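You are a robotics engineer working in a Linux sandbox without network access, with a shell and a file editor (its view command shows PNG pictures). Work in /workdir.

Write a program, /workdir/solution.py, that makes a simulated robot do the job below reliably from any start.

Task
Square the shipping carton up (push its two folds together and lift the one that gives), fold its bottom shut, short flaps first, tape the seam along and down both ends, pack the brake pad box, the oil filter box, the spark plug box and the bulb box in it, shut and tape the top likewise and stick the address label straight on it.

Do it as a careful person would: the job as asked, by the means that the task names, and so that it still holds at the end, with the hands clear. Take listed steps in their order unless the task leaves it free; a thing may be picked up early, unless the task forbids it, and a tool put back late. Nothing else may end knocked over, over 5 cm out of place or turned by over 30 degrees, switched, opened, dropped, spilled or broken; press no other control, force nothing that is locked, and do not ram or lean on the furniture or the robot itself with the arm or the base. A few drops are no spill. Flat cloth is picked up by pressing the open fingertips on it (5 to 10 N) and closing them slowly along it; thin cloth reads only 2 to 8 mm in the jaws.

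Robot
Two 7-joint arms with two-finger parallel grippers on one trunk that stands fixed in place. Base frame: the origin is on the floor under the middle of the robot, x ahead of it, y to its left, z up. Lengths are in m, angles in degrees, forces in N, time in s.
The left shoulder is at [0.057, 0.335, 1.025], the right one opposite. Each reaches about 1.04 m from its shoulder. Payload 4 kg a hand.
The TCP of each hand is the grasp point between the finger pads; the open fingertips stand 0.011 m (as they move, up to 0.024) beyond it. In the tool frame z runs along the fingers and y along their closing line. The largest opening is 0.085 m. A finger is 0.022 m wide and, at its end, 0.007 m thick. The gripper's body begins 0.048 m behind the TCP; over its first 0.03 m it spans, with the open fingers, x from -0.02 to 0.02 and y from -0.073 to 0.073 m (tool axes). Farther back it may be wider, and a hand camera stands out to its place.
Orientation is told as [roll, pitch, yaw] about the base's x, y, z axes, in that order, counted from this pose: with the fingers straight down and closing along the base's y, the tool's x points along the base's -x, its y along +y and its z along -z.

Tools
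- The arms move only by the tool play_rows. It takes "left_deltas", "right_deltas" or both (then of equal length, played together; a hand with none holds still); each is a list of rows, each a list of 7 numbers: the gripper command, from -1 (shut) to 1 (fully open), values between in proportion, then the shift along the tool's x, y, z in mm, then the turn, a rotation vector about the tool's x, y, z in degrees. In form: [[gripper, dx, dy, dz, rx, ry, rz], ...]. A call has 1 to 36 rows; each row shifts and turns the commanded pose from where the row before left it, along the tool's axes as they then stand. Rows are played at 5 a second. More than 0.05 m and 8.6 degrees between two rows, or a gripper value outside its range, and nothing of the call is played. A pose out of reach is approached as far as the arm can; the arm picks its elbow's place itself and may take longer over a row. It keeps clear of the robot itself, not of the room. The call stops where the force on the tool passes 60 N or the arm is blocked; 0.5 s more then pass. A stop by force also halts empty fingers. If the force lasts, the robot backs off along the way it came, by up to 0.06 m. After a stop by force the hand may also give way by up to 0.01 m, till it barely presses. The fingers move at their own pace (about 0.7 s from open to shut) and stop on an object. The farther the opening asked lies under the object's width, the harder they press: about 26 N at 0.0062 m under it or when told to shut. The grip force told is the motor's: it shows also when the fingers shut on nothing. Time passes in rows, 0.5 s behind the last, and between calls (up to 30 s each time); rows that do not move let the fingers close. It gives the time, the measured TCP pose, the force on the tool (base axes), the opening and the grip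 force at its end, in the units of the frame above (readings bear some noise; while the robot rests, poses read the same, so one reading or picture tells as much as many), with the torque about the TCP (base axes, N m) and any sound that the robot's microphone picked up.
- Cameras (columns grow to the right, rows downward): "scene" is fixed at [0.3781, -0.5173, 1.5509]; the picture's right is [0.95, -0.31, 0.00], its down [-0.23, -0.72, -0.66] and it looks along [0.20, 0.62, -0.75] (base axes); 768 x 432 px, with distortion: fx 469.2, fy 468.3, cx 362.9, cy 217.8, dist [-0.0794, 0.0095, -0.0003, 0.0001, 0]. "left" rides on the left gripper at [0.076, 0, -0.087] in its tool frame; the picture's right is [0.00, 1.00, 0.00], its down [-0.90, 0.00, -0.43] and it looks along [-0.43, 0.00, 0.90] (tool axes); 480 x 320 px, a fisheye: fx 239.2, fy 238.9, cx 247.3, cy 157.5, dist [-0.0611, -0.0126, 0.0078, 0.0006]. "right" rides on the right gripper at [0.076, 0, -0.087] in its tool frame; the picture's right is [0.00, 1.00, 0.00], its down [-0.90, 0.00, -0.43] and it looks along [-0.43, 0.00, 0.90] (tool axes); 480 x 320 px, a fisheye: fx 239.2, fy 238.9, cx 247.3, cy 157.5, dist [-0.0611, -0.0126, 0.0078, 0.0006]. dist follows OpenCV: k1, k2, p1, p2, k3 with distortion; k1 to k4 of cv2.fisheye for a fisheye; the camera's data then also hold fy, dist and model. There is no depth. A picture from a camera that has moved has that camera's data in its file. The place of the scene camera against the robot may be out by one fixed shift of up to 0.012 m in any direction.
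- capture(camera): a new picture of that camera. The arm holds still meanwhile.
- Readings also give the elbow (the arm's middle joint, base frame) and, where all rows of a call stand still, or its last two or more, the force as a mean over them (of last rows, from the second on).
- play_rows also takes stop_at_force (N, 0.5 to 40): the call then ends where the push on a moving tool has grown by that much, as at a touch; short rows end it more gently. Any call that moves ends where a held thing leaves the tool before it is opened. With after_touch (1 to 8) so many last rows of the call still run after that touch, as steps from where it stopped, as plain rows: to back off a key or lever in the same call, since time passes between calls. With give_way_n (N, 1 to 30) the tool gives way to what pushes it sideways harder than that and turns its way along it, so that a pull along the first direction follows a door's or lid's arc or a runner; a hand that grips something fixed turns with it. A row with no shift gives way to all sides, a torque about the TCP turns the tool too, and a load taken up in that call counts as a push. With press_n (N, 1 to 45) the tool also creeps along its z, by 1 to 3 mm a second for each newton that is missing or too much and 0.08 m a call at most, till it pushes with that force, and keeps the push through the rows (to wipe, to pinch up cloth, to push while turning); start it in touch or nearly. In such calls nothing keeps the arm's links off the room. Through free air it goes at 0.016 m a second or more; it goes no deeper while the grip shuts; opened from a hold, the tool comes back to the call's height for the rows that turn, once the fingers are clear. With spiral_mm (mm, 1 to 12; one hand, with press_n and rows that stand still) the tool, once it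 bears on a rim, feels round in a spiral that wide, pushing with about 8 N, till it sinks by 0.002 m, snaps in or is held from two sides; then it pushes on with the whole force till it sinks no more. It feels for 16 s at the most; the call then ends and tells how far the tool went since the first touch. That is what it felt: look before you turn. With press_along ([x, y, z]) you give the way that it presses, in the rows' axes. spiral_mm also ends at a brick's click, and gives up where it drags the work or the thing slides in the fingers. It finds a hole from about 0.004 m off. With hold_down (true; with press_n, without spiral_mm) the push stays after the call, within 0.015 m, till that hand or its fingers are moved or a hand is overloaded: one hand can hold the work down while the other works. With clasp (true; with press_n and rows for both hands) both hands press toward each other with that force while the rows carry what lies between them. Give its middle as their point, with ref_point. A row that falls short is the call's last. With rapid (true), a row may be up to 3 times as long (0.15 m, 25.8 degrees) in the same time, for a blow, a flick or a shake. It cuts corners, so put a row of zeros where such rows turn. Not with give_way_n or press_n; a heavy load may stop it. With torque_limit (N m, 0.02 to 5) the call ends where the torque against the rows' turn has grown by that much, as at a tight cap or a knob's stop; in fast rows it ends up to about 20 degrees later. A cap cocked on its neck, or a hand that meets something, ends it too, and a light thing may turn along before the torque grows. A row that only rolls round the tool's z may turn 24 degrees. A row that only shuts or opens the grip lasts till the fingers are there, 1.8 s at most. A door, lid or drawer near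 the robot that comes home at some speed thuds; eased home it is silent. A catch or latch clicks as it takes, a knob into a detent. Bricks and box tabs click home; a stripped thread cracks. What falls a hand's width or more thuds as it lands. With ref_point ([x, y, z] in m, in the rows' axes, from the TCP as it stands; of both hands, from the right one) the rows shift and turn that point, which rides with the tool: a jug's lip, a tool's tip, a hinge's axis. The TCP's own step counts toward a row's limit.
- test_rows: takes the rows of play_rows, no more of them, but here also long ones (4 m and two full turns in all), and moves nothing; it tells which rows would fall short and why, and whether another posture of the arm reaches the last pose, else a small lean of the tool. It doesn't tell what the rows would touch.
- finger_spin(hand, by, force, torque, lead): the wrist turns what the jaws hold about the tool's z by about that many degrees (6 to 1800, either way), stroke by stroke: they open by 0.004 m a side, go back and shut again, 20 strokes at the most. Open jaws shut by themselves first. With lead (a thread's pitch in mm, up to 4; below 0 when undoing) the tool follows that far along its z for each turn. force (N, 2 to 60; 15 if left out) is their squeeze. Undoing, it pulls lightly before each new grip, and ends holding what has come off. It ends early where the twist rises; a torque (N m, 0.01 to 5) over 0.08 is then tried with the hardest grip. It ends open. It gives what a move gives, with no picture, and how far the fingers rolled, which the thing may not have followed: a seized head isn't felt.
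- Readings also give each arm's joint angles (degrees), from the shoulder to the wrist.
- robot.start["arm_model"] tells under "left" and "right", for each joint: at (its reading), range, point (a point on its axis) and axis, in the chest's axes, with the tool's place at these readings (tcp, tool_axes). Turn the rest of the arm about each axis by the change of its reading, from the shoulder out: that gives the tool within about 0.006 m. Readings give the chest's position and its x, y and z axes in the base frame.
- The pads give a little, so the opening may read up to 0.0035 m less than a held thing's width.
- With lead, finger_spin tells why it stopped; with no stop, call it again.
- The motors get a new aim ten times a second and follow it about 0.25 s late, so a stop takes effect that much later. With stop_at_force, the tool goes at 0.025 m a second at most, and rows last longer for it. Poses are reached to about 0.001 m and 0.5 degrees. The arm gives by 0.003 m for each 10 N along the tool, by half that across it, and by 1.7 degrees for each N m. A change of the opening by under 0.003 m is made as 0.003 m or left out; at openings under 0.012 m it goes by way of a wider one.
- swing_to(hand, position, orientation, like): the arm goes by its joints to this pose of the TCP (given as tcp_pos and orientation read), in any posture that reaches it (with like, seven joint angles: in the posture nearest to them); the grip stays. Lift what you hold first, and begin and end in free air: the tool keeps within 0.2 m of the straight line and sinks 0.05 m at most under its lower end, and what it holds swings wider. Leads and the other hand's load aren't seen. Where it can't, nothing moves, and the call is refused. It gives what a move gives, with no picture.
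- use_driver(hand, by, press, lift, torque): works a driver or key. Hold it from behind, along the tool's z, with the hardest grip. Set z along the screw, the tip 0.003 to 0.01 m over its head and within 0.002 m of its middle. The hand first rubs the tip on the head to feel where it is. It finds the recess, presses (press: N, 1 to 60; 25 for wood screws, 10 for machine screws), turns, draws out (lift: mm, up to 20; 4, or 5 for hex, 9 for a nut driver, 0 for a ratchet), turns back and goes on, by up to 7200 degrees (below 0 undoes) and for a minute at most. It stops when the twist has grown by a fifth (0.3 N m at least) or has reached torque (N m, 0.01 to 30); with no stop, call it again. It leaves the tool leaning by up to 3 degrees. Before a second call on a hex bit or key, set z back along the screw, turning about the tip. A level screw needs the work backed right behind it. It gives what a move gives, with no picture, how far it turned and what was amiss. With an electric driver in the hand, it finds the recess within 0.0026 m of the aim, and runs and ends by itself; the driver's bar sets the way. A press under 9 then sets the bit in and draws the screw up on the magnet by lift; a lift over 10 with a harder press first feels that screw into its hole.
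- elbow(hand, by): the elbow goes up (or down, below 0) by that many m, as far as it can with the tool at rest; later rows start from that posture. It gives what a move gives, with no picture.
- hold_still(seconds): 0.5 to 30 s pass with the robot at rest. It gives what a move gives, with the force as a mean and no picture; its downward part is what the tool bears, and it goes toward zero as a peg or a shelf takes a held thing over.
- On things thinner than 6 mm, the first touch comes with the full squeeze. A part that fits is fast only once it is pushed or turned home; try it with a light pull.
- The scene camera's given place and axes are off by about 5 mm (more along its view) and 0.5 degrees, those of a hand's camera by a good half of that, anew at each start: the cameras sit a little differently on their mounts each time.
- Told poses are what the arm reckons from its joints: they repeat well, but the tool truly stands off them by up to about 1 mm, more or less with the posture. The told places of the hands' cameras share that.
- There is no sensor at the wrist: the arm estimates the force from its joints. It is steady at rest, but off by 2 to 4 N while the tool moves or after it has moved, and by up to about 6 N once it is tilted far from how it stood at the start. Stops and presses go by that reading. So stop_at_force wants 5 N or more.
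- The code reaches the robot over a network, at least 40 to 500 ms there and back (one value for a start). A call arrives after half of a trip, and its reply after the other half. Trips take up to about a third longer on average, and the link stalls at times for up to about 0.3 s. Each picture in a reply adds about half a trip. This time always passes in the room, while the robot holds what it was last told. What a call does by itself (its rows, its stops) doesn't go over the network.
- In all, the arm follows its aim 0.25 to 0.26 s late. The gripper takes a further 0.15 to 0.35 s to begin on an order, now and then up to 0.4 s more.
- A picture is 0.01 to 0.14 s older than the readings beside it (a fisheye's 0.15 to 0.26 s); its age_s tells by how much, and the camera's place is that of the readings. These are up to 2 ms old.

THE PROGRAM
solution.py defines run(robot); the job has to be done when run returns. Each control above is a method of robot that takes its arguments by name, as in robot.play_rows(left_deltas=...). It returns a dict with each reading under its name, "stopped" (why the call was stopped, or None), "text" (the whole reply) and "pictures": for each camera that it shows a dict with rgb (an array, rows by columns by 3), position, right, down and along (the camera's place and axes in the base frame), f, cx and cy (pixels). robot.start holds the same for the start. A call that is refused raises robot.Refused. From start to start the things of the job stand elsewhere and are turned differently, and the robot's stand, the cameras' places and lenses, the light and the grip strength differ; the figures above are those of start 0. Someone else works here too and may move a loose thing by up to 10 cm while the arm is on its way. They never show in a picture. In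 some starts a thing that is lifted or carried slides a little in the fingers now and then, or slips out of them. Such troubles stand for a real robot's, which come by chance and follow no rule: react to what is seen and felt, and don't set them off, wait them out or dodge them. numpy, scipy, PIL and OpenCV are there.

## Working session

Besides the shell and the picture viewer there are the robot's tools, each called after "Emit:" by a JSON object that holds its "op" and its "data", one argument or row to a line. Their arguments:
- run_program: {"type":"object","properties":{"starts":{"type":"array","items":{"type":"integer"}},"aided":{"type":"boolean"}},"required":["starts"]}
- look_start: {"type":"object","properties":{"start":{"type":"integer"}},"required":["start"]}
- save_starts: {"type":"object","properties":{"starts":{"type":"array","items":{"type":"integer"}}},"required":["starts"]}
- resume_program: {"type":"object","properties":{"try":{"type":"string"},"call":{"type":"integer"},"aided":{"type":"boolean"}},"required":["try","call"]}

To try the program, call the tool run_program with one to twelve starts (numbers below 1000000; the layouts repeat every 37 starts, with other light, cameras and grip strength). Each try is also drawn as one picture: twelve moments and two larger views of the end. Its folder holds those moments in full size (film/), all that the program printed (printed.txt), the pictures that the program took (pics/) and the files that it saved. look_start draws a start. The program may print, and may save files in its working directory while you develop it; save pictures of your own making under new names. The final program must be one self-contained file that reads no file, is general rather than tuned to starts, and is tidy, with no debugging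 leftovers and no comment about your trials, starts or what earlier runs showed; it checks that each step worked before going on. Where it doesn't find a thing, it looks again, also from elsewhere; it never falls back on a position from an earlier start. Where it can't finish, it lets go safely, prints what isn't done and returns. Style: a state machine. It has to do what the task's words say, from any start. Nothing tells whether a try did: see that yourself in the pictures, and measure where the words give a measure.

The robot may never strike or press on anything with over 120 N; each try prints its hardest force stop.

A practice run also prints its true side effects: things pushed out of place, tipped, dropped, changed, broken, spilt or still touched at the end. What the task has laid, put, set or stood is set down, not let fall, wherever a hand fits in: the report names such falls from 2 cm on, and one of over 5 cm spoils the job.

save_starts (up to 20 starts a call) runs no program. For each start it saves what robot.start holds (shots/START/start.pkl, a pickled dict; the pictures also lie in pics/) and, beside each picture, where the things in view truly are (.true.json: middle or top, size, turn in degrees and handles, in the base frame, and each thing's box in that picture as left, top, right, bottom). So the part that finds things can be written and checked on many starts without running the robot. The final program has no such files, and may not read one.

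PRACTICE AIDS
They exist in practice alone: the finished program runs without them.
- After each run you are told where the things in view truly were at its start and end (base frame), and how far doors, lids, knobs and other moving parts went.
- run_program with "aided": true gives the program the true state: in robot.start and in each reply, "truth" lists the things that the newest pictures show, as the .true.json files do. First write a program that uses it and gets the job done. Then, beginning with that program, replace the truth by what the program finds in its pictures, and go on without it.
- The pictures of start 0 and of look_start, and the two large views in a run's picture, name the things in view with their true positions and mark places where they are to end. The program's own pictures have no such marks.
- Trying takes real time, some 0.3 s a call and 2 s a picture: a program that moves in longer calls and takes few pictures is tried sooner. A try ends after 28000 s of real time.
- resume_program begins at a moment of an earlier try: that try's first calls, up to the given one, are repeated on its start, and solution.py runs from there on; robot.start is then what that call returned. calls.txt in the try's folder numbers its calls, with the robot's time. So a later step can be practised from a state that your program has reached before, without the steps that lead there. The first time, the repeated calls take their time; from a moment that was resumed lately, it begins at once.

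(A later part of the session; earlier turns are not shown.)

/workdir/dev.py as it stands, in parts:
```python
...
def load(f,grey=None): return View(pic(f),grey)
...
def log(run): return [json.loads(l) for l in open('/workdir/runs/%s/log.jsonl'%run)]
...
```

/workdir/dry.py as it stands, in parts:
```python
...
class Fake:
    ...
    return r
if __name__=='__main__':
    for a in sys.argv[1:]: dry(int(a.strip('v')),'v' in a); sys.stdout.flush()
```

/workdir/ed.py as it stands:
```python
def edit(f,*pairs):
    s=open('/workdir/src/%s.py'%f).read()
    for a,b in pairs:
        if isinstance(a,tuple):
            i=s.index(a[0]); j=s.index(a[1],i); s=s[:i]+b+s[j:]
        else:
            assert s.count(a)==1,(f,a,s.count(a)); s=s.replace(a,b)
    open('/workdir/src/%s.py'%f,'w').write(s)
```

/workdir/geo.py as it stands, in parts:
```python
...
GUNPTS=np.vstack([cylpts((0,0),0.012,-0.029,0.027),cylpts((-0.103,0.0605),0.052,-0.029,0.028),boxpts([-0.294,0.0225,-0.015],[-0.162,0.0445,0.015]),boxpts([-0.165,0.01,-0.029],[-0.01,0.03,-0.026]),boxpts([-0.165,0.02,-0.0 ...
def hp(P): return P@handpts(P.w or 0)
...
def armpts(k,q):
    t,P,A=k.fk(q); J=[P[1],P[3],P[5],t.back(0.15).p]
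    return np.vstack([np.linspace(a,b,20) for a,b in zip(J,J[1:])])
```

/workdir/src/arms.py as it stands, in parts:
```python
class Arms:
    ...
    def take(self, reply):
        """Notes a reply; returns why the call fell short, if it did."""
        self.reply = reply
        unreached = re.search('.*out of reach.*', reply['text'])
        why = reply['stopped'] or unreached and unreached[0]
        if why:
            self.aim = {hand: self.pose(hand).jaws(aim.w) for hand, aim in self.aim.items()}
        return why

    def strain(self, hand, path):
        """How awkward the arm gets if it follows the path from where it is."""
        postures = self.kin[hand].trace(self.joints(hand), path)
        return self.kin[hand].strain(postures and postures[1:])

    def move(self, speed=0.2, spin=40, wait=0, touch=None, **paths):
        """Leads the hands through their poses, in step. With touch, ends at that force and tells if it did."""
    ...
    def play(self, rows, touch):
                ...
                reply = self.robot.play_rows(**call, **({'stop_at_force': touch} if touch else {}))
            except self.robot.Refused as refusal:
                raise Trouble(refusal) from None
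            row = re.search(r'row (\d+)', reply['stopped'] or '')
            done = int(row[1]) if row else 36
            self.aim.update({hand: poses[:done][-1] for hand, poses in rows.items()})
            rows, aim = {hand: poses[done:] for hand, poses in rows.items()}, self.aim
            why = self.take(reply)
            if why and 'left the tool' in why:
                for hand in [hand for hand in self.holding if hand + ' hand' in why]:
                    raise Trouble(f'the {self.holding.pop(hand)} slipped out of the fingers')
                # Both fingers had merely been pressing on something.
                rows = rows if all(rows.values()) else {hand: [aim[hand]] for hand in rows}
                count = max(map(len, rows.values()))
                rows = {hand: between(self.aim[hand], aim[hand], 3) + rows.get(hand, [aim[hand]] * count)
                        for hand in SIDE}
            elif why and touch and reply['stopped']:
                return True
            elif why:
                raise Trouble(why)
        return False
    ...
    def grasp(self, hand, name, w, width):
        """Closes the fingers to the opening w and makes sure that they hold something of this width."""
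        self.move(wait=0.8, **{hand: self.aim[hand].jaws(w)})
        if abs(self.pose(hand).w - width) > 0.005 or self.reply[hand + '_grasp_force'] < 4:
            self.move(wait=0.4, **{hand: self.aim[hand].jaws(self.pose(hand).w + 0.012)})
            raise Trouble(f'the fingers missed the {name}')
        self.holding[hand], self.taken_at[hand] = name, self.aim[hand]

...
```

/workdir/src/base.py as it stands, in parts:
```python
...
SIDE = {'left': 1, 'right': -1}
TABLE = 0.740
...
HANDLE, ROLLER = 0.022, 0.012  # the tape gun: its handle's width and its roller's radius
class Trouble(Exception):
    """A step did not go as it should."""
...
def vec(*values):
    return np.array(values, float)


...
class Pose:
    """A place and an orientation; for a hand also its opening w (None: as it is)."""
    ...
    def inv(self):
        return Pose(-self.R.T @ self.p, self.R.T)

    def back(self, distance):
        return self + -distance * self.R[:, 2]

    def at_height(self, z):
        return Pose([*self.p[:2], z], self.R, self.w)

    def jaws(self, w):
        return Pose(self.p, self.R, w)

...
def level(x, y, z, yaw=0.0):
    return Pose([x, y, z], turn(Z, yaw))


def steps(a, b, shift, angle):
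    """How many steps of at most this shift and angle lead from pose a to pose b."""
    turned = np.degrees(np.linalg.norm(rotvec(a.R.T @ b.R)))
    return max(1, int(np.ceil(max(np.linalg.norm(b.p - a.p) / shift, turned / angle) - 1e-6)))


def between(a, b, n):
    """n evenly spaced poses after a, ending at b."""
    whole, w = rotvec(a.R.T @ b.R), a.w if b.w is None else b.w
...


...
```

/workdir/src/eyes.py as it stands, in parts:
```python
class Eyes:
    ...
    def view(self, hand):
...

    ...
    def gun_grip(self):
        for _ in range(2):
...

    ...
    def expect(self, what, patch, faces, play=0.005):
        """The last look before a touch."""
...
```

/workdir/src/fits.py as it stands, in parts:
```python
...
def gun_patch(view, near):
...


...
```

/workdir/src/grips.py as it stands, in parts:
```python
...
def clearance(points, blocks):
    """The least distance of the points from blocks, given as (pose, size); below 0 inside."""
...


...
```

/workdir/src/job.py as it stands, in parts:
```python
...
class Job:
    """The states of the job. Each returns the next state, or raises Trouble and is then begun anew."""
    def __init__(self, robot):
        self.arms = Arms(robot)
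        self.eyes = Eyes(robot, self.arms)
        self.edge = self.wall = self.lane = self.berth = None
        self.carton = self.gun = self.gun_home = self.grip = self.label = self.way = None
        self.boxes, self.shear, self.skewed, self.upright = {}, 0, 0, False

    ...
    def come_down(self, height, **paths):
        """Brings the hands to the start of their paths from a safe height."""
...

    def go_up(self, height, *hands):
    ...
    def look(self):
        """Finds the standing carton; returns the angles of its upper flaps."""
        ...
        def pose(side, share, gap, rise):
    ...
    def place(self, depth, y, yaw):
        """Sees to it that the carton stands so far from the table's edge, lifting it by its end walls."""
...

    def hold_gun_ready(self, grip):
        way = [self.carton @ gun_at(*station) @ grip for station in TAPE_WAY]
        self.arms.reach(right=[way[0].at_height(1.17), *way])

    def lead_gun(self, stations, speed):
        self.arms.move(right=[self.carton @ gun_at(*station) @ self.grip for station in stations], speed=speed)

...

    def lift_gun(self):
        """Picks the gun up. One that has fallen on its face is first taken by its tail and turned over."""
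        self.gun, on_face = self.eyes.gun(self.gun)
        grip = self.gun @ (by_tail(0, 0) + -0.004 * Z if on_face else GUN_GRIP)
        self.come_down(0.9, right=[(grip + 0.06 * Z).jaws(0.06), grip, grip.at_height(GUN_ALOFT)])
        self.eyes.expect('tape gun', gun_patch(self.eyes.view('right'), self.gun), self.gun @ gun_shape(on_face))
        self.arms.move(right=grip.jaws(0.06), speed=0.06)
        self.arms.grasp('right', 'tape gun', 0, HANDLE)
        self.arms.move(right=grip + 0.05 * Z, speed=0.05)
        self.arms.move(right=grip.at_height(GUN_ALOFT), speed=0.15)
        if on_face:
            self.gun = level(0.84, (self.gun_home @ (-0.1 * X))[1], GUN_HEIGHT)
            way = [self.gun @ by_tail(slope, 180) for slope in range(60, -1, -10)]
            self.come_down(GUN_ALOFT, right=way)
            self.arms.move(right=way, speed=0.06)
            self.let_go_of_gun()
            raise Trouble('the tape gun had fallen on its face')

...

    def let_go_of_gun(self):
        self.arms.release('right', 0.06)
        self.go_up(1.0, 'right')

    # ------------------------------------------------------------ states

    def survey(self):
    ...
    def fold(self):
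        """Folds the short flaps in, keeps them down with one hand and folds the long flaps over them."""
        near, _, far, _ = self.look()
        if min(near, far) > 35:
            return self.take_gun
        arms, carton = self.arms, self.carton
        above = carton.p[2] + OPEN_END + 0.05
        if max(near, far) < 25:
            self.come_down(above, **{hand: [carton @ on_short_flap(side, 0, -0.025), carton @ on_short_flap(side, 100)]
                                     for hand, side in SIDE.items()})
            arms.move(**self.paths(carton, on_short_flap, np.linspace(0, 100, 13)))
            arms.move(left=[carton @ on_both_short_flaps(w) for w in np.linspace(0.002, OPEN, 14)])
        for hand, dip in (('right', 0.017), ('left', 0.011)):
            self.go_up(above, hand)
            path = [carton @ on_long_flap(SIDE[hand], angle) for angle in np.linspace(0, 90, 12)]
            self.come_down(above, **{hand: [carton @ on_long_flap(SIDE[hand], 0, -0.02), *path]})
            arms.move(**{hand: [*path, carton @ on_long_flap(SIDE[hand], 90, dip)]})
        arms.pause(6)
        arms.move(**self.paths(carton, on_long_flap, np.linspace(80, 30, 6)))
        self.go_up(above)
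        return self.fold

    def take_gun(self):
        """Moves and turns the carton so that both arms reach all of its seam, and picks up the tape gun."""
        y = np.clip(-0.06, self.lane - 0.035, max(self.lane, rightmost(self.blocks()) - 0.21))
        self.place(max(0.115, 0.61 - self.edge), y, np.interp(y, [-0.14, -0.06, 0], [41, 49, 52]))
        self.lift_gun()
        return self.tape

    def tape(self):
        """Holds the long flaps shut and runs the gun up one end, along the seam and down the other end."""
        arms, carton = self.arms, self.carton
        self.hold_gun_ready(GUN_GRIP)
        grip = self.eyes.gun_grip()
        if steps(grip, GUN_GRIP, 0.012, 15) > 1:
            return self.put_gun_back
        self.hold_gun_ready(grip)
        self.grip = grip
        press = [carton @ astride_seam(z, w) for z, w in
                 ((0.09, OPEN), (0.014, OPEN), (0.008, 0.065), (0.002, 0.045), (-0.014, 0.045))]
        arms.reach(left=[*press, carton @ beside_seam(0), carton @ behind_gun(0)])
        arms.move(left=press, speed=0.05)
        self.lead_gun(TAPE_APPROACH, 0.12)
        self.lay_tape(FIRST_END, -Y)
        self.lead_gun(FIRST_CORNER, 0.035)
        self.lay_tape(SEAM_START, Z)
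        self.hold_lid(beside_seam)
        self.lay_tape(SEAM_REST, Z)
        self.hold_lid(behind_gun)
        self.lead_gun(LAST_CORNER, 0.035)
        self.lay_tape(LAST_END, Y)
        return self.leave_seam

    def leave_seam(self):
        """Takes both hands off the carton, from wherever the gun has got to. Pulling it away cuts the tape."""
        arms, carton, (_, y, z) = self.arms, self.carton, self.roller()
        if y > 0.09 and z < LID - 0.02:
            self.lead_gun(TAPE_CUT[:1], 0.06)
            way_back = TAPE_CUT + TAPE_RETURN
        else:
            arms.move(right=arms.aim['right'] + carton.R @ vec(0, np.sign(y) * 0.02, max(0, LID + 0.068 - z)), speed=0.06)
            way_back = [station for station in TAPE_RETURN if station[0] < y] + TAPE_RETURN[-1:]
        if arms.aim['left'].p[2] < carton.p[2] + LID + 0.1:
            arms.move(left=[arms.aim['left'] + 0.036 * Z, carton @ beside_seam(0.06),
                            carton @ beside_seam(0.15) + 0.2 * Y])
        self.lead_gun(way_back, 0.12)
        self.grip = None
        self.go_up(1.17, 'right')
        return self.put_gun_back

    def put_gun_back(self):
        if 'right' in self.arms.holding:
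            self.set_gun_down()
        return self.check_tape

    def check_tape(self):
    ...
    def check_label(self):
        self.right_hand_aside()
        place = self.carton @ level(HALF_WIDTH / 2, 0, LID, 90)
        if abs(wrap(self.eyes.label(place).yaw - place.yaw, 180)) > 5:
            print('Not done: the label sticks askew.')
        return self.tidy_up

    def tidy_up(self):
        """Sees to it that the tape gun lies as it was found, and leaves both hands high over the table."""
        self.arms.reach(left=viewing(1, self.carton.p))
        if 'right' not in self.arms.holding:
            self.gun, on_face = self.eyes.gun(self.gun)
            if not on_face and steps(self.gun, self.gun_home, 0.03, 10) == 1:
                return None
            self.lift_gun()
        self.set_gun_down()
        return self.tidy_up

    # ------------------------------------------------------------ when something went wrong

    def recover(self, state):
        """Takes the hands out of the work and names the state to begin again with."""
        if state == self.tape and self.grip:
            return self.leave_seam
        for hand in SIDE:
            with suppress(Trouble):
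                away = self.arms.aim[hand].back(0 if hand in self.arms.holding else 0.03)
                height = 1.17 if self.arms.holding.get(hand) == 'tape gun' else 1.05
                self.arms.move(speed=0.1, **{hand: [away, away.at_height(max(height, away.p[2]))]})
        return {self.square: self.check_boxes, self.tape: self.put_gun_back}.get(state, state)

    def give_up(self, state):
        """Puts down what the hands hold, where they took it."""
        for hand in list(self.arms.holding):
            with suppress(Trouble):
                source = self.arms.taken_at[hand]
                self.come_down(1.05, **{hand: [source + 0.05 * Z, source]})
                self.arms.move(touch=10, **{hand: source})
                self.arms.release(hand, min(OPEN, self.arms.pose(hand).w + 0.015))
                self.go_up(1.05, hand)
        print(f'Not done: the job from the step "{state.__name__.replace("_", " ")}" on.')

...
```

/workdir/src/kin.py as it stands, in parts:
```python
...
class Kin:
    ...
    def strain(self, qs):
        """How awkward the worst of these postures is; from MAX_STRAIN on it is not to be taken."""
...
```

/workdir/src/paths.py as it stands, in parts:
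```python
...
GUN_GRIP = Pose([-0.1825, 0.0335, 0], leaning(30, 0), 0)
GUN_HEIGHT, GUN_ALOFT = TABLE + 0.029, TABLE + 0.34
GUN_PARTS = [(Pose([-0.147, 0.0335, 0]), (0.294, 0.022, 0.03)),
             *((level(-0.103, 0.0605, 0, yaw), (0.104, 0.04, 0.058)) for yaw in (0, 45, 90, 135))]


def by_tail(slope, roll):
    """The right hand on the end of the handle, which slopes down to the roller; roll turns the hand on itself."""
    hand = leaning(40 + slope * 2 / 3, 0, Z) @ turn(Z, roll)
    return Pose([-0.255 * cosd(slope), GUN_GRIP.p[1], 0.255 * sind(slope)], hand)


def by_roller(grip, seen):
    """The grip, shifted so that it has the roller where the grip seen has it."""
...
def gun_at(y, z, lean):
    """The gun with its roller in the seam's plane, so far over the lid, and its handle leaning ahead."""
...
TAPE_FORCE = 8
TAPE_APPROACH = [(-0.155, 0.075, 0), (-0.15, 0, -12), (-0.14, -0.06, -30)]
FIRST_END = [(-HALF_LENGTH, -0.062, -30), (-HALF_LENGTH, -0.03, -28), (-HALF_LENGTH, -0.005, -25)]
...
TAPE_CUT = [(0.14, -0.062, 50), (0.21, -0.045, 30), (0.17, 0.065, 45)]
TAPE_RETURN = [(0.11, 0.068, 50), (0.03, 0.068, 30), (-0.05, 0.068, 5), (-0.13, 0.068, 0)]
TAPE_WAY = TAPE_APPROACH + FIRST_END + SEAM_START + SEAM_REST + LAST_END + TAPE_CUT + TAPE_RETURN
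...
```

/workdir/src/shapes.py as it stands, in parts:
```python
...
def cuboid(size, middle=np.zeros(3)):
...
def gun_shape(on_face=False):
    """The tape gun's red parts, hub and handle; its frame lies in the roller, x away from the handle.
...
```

```bash
cd /workdir && python3 - <<'E'
from ed import *
edit('paths',
(("GUN_HEIGHT, GUN_ALOFT =","def by_tail"),'''GUN_HEIGHT, GUN_ALOFT = TABLE + 0.029, TABLE + 0.34
GUN_PARTS = [(Pose([0, 0, 0]), (0.024, 0.024, 0.058)), (Pose([-0.147, 0.0335, 0]), (0.294, HANDLE, 0.03)),
             *((level(-0.103, 0.0605, 0, yaw), (0.104, 0.04, 0.058)) for yaw in (0, 45, 90, 135))]


def low_way(start, end):
    """The gun's way between two poses: close over the table, so that it does not fall far if it slips."""
    return [gun + (TABLE + 0.04 - min((gun @ part @ cuboid(size))[..., 2].min() for part, size in GUN_PARTS)) * Z
            for gun in (start, *between(start, end, 8))]


'''),
("TAPE_APPROACH = [(-0.155, 0.075, 0), (-0.15, 0, -12), (-0.14, -0.06, -30)]","TAPE_APPROACH = [(-0.17, -0.048, 0), (-0.14, -0.06, -30)]"),
("(-0.05, 0.068, 5), (-0.13, 0.068, 0)]","(-0.05, 0.068, 5), (-0.17, 0.068, 0)]"))
edit('arms',
("""        if why:
            self.aim = {hand: self.pose(hand).jaws(aim.w) for hand, aim in self.aim.items()}
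        return why
""","""        if why:
            self.aim = {hand: self.pose(hand).jaws(aim.w) for hand, aim in self.aim.items()}
            for hand in self.holding:
                if 'left the tool' in why and hand + ' hand' in why:
                    raise Trouble(f'the {self.holding.pop(hand)} slipped out of the fingers')
        return why
"""),
("""            if why and 'left the tool' in why:
                for hand in [hand for hand in self.holding if hand + ' hand' in why]:
                    raise Trouble(f'the {self.holding.pop(hand)} slipped out of the fingers')
                # Both fingers had merely been pressing on something.
""","""            if why and 'left the tool' in why:  # both fingers had merely been pressing on something
"""))
edit('job',
(("    def hold_gun_ready(","    def lead_gun("),'''    def taping_way(self, grip):
        return [self.carton @ gun_at(*station) @ grip for station in TAPE_WAY]

    def make_ready(self, way):
        """If the right arm is in no posture to lead the gun along the way, it takes one high over the table."""
        if self.arms.strain('right', way) > 6:
            self.go_up(1.17, 'right')
            self.come_down(1.17, right=way)

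'''),
(("    def lift_gun(","    def let_go_of_gun("),'''    def lift_gun(self, grip, way):
        """Picks the gun up, in a posture that is fit for the hand's further way."""
        hand = self.gun @ grip
        self.come_down(0.9, right=[(hand + 0.06 * Z).jaws(0.06), hand, *way])
        self.eyes.expect('tape gun', gun_patch(self.eyes.view('right'), self.gun), self.gun @ gun_shape(self.on_face))
        self.arms.move(right=hand.jaws(0.06), speed=0.06)
        self.arms.grasp('right', 'tape gun', 0, HANDLE)
        self.arms.move(right=hand + 0.04 * Z, speed=0.05)

    def turn_gun_over(self):
        """Lets a gun that has fallen on its face hang by its tail, and lays it down the other way over."""
        aloft = (self.gun @ by_tail(0, 0)).at_height(GUN_ALOFT)
        self.lift_gun(by_tail(0, 0) + -0.004 * Z, [aloft])
        self.arms.move(right=aloft, speed=0.15)
        gun = level(0.84, (self.gun_home @ (-0.1 * X))[1], GUN_HEIGHT)
        way = [gun @ by_tail(slope, 180) for slope in range(60, -1, -10)]
        self.come_down(GUN_ALOFT, right=way)
        self.arms.move(right=way, speed=0.06)
        self.let_go_of_gun()

    def set_gun_down(self):
        grip = self.eyes.gun_grip()
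        way = [gun @ grip for gun in low_way(self.arms.aim['right'] @ grip.inv(), self.gun_home)]
        self.make_ready(way)
        self.arms.move(right=way, speed=0.1)
        self.arms.move(right=self.gun_home @ grip, touch=15)
        self.let_go_of_gun()

'''),
("        self.go_up(1.0, 'right')\n\n    # ---","        self.go_up(0.95, 'right')\n\n    # ---"),
(("        self.lift_gun()\n        return self.tape\n","        press = [carton @ astride_seam"),'''        self.gun, self.on_face = self.eyes.gun(self.gun)
        way = [gun @ GUN_GRIP for gun in low_way(self.gun, self.carton @ gun_at(*TAPE_WAY[0]))]
        self.lift_gun(GUN_GRIP, way + self.taping_way(GUN_GRIP) + way[::-1])
        self.arms.move(right=way, speed=0.1)
        self.grip = self.eyes.gun_grip()
        if steps(self.grip, GUN_GRIP, 0.012, 15) > 1:
            raise Trouble('the tape gun has shifted in the fingers')
        self.make_ready(self.taping_way(self.grip))
        return self.tape

    def tape(self):
        """Holds the long flaps shut and runs the gun up one end, along the seam and down the other end."""
        arms, carton = self.arms, self.carton
'''),
("""        self.grip = None
        self.go_up(1.17, 'right')
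        return self.put_gun_back""","        return self.put_gun_back"),
("""        if 'right' in self.arms.holding:
            self.set_gun_down()
        return self.check_tape
""","""        \"\"\"Sees to it that the tape gun lies as it was found, also if it has slipped out of the fingers.\"\"\"
        if 'right' in self.arms.holding:
            self.set_gun_down()
        under_hand = self.gun_home + (self.arms.aim['right'].p - self.gun_home @ GUN_GRIP.p)
        self.gun, self.on_face = self.eyes.gun(under_hand.at_height(GUN_HEIGHT))
        if self.on_face:
            self.turn_gun_over()
        elif steps(self.gun, self.gun_home, 0.03, 10) > 1:
            self.lift_gun(GUN_GRIP, [gun @ GUN_GRIP for gun in low_way(self.gun, self.gun_home)])
        else:
            return self.check_tape
        return self.put_gun_back
"""),
(("        return self.tidy_up\n\n    def tidy_up","    # ------------------------------------------------------------ when"),"        return None\n\n"),
(("        if state == self.tape and self.grip:","    def give_up"),'''        if state in (self.tape, self.leave_seam) and 'right' in self.arms.holding:
            return self.leave_seam
        for hand in SIDE:
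            with suppress(Trouble):
                away = self.arms.aim[hand].back(0 if hand in self.arms.holding else 0.03)
                height = 0 if self.arms.holding.get(hand) == 'tape gun' else 1.05
                self.arms.move(speed=0.1, **{hand: [away, away.at_height(max(height, away.p[2]))]})
        if state in (self.take_gun, self.tape, self.leave_seam):
            return self.put_gun_back
        return self.check_boxes if state == self.square else state

'''),
("self.boxes, self.shear, self.skewed, self.upright = {}, 0, 0, False","self.boxes, self.shear, self.skewed, self.upright, self.on_face = {}, 0, 0, False, False"))
E
cat > t7.py <<'E'
import dry as D
from dry import *
def one(x,lane,yaw,z,droop,gun,n=12,edge=0.425):
    D.N=str(n); os.environ['DROOP']=str(droop); r=Fake(n); r.swings=[]; job=r.job=Job(r); job.survey()
    job.edge=edge; job.lane=lane; job.carton=level(edge+0.11,lane,z); job.eyes.flaps=(50,90,50,90); job.gun=job.gun_home=level(gun[0],gun[1],GUN_HEIGHT,gun[2])@Pose([0.14,-0.05,0])
    job.look(); r.log=[]; r.swings=[]
    try:
        job.place(x-edge,lane,yaw); job.place=lambda *a:0; job.take_gun(); job.tape(); job.leave_seam(); job.put_gun_back()
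    except Trouble as e: return 'FAIL '+str(e)[-18:]
    k=job.arms.kin; sl=sr=0; aa=9; cc=9; hs=0
    for tag,q,P,sw,c in r.log[::2]:
        A={h:armpts(k[h],q[h]) for h in SIDE}; A2={h:np.vstack([A[h],np.linspace(P[h].back(0.15).p,P[h].back(0.05).p,5)]) for h in SIDE}
        aa=min(aa,cKDTree(A2['left']).query(A2['right'])[0].min()); sr=max(sr,k['right'].strain([q['right']])); hs|=sw=='right' and 'right' in c[1]
        if 'right' in c[1] and ('take_gun' in tag or 'put_gun' in tag):
            pts=np.vstack([hp(P['right'])[::5],P['right']@job.grip.inv()@GUNPTS[::3]]); cc=min(cc,clearance(pts,[(job.carton,(0.157,0.227,0.25))]))
    return '%4.1f aa%3.0f c%3.0f %s'%(sr,1000*aa,1000*cc,'SW' if hs else '  ')
if __name__=='__main__':
    for x,lane,yaw,gun in eval(sys.argv[1]):
        print(x,lane,yaw,gun,' | '.join(one(x,lane,yaw,z,d,gun) for z in (0.864,0.79) for d in (0,4,10)),flush=True)
E
python3 - <<'E'
import json,numpy as np
from dev import *
L=json.load(open('layouts.json'))
for n,l in L.items():
    g=level(*l['gun']); print(n,round(l['edge'],2),(g@vec(-0.14,0.05,0))[:2].round(2),round(g.yaw),end=' | ')
E
(timeout 560 python3 t7.py "[(0.61,-0.076,47,(0.63,-0.42,25)),(0.61,-0.076,47,(0.65,-0.44,-20)),(0.61,0,52,(0.71,-0.26,14))]" > d1.txt &  timeout 560 python3 t7.py "[(0.65,-0.08,47,(0.73,-0.39,9)),(0.61,-0.06,49,(0.75,-0.35,19)),(0.61,-0.06,49,(0.65,-0.35,-20))]" > d2.txt; wait); cat d1.txt d2.txt
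```

```text
0 0.43 [ 0.62 -0.42] -3 | 1 0.43 [ 0.71 -0.44] -18 | 2 0.43 [ 0.63 -0.43] 26 | 3 0.43 [ 0.66 -0.4 ] -22 | 4 0.47 [ 0.75 -0.38] 21 | 5 0.43 [ 0.64 -0.39] 1 | 6 0.43 [ 0.64 -0.39] 0 | 7 0.48 [ 0.7  -0.39] 26 | 8 0.49 [ 0.68 -0.32] -6 | 9 0.43 [ 0.67 -0.38] -29 | 10 0.43 [ 0.64 -0.4 ] -3 | 11 0.48 [ 0.67 -0.39] 12 | 12 0.43 [ 0.69 -0.34] -4 | 13 0.47 [ 0.73 -0.44] 4 | 14 0.43 [ 0.64 -0.42] -16 | 15 0.48 [ 0.73 -0.34] 2 | 16 0.43 [ 0.63 -0.42] -20 | 17 0.43 [ 0.71 -0.26] 14 | 18 0.43 [ 0.67 -0.43] -9 | 19 0.43 [ 0.7  -0.35] 8 | 20 0.43 [ 0.72 -0.37] 9 | 21 0.43 [ 0.66 -0.35] -18 | 22 0.43 [ 0.64 -0.36] 14 | 23 0.43 [ 0.66 -0.38] 25 | 24 0.43 [ 0.66 -0.39] -19 | 25 0.43 [ 0.64 -0.44] 0 | 26 0.43 [ 0.64 -0.4 ] 0 | 27 0.43 [ 0.64 -0.44] -10 | 28 0.43 [ 0.72 -0.34] -14 | 29 0.43 [ 0.64 -0.38] 25 | 30 0.43 [ 0.64 -0.41] -3 | 31 0.43 [ 0.64 -0.4 ] 0 | 32 0.53 [ 0.74 -0.4 ] 8 | 33 0.42 [ 0.71 -0.3 ] 8 | 34 0.43 [ 0.65 -0.34] 6 | 35 0.43 [ 0.65 -0.45] -16 | 36 0.43 [ 0.67 -0.35] 26 | 0.61 -0.076 47 (0.63, -0.42, 25)  1.7 aa174 c-18    |  7.3 aa174 c-17 SW |  4.7 aa167 c-17 SW |  1.7 aa174 c  2    |  1.7 aa174 c -0    | 20.3 aa172 c -3   
0.61 -0.076 47 (0.65, -0.44, -20)  1.5 aa174 c-15    |  3.9 aa174 c-15 SW |  3.3 aa169 c-14 SW |  1.8 aa174 c 23    |  3.6 aa174 c 23    |  3.2 aa172 c 22 SW
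0.61 0 52 (0.71, -0.26, 14)  2.1 aa174 c-34    |  3.0 aa166 c-34 SW |  3.2 aa143 c-35 SW |  1.5 aa174 c-11    |  1.5 aa174 c-11    |  3.0 aa172 c-11 SW
0.65 -0.08 47 (0.73, -0.39, 9)  1.3 aa174 c-26    |  3.6 aa170 c-26    |  3.3 aa153 c-26 SW |  1.3 aa174 c  0    |  1.3 aa174 c  0    |  3.4 aa172 c  2   
0.61 -0.06 49 (0.75, -0.35, 19)  1.1 aa174 c-30    |  3.5 aa174 c-25 SW |  3.4 aa170 c-25 SW |  1.3 aa174 c  3    |  1.3 aa174 c  3    |  3.5 aa172 c -1 SW
0.61 -0.06 49 (0.65, -0.35, -20)  1.2 aa174 c-34    |  3.7 aa174 c-30 SW |  3.4 aa168 c-30 SW |  1.3 aa174 c -3    |  2.1 aa174 c -3    |  4.3 aa172 c -4 SW
```

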